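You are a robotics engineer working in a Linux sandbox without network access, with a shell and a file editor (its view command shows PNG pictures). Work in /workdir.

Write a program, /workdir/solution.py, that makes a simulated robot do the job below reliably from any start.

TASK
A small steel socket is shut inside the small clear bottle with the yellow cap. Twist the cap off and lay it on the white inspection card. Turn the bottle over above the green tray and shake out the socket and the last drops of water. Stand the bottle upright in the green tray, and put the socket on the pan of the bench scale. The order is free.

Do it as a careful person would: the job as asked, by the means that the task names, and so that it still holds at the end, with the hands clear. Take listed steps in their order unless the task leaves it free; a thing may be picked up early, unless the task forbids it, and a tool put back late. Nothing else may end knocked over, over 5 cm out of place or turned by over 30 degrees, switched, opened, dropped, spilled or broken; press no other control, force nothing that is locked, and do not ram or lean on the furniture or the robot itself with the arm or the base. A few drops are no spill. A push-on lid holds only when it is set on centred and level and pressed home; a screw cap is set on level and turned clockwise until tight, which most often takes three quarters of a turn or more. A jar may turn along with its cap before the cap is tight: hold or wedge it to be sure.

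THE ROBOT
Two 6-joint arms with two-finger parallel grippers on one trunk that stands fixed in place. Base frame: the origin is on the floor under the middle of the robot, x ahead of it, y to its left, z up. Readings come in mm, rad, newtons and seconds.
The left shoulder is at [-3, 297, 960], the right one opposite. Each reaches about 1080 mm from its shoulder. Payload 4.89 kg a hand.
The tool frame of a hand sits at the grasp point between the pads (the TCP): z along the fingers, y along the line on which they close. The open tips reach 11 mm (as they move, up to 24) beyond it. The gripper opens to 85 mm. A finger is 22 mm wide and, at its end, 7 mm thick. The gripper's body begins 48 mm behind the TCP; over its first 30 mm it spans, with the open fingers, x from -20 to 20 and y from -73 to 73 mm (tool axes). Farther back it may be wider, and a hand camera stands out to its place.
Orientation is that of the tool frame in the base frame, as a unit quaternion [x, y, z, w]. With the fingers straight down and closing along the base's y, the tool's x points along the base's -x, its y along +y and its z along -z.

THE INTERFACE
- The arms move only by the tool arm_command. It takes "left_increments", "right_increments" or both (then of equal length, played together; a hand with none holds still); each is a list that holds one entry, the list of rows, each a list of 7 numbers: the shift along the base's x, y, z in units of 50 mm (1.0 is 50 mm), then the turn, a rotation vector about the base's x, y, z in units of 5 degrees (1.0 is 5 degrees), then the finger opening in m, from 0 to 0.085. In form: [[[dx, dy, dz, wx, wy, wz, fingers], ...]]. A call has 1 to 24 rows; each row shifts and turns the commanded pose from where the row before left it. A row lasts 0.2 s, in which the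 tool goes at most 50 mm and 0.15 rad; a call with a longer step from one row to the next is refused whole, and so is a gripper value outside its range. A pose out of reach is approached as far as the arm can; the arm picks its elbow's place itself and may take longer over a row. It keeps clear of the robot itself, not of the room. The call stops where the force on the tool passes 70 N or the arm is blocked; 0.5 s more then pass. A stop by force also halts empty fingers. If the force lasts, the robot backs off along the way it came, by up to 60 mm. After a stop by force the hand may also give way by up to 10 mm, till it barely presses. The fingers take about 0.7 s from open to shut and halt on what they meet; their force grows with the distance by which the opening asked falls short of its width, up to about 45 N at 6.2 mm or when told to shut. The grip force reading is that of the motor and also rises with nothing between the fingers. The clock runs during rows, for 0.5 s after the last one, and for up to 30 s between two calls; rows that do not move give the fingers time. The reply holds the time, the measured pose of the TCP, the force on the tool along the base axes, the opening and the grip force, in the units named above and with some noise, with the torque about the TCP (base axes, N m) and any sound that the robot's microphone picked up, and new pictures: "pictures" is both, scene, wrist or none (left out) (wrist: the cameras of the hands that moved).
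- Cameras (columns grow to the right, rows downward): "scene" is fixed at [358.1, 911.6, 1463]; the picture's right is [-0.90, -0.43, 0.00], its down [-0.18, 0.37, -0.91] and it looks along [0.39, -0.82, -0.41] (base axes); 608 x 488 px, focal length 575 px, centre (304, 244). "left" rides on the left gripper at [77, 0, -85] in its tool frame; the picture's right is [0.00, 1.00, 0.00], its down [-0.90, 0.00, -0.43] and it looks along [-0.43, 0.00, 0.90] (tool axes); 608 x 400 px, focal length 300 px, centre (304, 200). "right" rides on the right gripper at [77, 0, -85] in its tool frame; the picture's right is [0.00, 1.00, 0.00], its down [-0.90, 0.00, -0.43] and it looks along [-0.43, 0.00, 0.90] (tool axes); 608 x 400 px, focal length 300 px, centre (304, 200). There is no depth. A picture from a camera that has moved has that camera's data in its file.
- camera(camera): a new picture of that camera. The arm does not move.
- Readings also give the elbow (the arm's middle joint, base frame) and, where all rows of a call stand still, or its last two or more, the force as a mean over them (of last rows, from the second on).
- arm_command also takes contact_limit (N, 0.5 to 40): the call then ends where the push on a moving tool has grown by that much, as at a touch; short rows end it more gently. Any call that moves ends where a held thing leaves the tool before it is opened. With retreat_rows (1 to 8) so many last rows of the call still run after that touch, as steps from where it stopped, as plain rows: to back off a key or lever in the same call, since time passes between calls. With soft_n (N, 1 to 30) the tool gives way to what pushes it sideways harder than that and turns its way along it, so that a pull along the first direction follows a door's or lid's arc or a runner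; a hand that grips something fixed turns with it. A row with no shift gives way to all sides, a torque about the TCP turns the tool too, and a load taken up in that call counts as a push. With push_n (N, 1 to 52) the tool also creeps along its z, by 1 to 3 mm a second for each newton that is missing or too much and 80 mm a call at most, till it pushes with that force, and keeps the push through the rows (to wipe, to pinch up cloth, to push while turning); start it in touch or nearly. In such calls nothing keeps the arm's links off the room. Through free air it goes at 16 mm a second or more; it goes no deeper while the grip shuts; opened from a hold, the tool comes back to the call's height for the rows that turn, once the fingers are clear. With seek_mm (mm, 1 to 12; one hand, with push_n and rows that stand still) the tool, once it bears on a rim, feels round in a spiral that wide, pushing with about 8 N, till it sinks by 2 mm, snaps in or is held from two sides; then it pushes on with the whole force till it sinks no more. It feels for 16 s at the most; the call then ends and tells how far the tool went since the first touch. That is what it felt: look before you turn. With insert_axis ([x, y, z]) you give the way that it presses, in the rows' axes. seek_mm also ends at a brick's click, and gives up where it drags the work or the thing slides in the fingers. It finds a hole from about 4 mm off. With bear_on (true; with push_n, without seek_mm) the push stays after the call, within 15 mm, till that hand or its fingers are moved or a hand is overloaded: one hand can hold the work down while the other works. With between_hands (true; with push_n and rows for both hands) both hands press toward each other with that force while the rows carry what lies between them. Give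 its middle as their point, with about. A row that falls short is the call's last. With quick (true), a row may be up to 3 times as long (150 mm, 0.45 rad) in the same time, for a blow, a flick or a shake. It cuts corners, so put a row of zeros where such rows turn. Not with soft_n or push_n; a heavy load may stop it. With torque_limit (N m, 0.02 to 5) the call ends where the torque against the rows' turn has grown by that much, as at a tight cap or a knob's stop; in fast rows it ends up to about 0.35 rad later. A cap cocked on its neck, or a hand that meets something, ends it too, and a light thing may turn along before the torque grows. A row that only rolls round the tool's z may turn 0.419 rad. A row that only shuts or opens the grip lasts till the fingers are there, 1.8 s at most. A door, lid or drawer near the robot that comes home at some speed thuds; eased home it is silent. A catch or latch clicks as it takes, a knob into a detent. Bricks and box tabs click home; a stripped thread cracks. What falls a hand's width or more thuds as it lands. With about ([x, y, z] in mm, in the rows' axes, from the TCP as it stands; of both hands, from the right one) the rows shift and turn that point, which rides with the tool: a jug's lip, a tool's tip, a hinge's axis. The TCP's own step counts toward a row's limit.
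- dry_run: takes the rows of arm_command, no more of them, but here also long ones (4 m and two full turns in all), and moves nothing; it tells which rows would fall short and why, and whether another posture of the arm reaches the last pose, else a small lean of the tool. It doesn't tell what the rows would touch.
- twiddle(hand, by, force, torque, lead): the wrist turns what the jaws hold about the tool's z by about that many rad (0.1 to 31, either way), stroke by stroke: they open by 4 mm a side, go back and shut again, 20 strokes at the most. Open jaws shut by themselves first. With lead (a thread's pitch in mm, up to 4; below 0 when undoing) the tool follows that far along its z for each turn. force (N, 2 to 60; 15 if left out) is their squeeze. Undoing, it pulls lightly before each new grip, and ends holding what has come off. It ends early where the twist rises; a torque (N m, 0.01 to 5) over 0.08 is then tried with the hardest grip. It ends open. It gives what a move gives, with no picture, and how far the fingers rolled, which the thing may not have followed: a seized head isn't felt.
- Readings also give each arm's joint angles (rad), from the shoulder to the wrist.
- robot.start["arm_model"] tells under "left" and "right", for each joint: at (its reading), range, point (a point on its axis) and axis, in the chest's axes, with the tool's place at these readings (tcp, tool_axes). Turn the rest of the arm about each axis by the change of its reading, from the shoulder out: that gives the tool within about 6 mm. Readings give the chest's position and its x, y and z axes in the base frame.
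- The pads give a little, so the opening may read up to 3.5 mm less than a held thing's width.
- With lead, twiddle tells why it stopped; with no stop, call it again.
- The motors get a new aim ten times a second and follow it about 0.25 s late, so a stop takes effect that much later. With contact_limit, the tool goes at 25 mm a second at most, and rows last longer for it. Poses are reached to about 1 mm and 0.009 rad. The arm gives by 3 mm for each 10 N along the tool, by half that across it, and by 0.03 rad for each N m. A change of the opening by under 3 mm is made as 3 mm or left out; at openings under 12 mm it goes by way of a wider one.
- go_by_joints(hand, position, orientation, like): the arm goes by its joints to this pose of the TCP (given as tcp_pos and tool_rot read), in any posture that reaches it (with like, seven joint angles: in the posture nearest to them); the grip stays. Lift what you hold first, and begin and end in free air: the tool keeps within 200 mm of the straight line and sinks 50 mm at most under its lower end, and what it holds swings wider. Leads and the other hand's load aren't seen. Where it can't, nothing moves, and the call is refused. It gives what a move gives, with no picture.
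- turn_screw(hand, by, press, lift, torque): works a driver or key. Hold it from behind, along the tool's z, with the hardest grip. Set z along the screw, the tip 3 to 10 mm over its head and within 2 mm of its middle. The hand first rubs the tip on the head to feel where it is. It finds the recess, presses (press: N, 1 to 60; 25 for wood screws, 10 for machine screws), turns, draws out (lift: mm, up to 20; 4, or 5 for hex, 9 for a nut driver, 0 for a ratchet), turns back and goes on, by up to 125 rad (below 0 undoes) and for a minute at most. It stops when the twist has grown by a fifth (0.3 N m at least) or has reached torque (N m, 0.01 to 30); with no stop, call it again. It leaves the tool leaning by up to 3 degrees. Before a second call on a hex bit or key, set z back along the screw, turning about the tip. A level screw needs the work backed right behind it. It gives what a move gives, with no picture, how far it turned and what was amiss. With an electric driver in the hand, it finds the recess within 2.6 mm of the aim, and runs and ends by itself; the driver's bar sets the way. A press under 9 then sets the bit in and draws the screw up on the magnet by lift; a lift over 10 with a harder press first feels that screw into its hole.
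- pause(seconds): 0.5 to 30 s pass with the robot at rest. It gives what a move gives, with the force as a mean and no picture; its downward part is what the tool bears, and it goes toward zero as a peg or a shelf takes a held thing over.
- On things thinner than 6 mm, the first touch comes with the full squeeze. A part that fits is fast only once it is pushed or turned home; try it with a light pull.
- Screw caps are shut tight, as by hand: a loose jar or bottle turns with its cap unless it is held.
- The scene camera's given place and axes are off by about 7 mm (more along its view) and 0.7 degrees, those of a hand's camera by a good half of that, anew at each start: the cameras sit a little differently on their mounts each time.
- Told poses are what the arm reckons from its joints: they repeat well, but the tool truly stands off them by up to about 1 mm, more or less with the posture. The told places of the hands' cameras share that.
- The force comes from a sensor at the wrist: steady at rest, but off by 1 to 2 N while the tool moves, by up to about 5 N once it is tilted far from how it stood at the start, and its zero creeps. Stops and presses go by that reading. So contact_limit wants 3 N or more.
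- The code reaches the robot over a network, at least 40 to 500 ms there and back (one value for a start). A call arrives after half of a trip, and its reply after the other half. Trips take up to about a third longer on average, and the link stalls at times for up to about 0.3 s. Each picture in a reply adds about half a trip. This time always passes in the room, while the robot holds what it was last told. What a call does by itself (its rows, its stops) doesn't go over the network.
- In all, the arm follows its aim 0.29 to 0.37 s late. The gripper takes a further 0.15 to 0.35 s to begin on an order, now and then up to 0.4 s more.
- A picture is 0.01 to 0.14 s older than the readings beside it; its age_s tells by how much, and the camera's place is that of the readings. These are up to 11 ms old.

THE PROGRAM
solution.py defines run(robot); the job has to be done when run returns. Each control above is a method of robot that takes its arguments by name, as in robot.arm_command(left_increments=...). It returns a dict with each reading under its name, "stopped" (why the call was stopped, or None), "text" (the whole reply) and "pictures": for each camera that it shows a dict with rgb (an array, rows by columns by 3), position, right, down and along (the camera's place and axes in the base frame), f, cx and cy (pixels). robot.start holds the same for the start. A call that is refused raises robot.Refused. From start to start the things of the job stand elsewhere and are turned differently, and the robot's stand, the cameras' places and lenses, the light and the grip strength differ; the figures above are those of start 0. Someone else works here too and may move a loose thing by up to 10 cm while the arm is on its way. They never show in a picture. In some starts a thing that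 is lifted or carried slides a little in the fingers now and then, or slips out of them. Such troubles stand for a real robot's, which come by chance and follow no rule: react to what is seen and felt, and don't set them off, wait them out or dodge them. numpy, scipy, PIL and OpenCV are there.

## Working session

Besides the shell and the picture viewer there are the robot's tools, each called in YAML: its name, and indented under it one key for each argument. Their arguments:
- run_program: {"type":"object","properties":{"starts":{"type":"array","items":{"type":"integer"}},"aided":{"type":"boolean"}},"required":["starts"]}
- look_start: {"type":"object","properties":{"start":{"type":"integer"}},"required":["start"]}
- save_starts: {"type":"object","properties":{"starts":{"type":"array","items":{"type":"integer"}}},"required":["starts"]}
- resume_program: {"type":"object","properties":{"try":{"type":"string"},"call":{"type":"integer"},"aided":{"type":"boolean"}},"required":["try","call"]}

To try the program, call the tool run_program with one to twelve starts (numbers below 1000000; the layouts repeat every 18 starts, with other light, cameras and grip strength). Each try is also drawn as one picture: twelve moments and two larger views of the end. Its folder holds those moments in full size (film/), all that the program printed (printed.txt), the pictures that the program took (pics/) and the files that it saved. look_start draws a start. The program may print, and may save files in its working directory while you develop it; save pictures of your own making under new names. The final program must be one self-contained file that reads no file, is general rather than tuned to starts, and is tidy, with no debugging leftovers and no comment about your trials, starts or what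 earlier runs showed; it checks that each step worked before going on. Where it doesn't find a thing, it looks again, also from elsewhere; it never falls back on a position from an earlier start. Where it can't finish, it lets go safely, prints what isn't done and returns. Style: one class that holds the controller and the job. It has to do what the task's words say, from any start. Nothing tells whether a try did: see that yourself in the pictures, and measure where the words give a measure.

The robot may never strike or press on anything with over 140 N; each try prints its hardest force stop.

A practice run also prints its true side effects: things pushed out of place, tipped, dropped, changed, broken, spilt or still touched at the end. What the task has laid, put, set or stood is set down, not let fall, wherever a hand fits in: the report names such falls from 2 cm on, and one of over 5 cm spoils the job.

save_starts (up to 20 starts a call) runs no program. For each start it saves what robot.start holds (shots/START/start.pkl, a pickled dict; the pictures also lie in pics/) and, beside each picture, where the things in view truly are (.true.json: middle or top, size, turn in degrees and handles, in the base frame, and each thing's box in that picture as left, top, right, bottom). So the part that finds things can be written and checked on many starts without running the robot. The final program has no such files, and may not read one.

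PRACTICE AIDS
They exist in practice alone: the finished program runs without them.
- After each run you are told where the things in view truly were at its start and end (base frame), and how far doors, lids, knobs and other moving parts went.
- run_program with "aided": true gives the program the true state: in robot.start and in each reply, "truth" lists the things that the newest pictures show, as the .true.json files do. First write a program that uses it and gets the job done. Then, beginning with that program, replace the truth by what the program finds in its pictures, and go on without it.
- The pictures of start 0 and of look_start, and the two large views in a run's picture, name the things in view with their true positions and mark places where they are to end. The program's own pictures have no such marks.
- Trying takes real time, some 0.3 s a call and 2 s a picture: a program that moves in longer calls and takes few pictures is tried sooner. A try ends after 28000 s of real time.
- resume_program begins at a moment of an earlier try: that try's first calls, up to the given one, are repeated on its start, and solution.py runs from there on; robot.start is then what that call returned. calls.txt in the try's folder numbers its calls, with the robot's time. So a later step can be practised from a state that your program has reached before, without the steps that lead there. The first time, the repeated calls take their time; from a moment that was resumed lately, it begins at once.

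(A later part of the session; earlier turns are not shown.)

View /workdir/dev/extra_zoom.png

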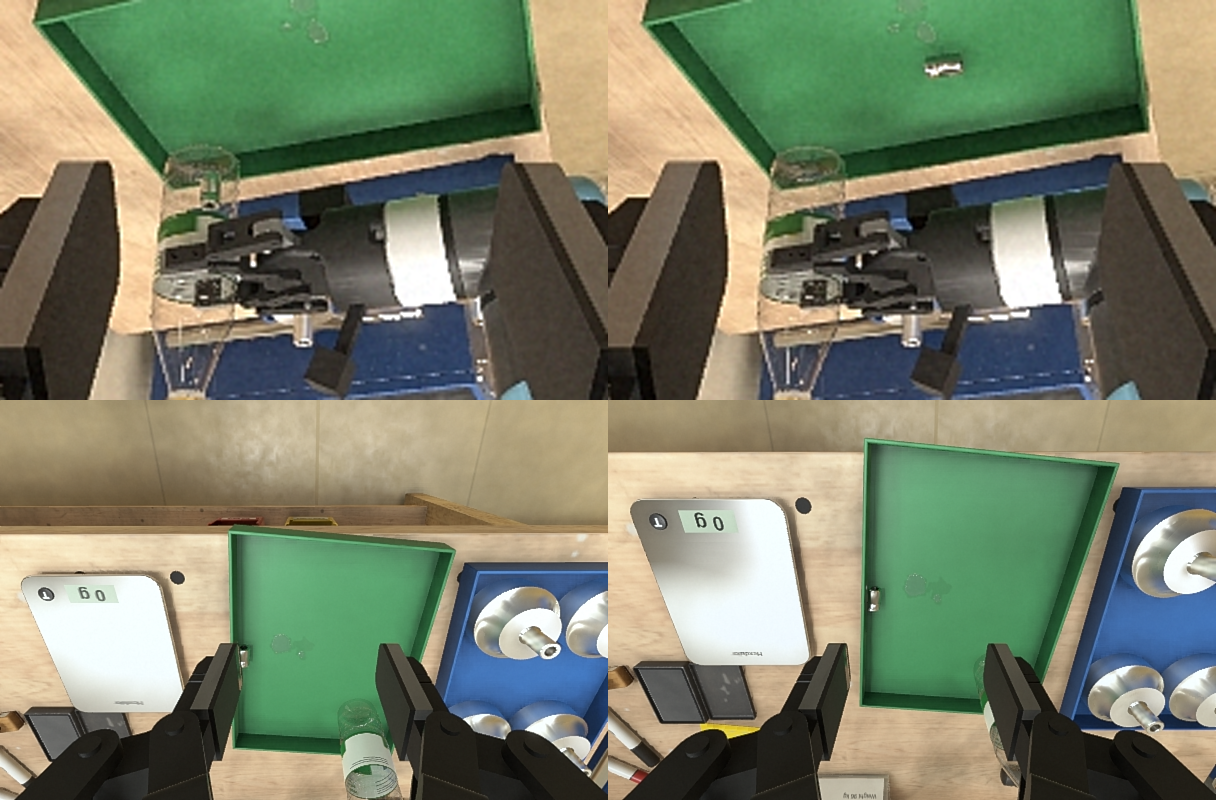

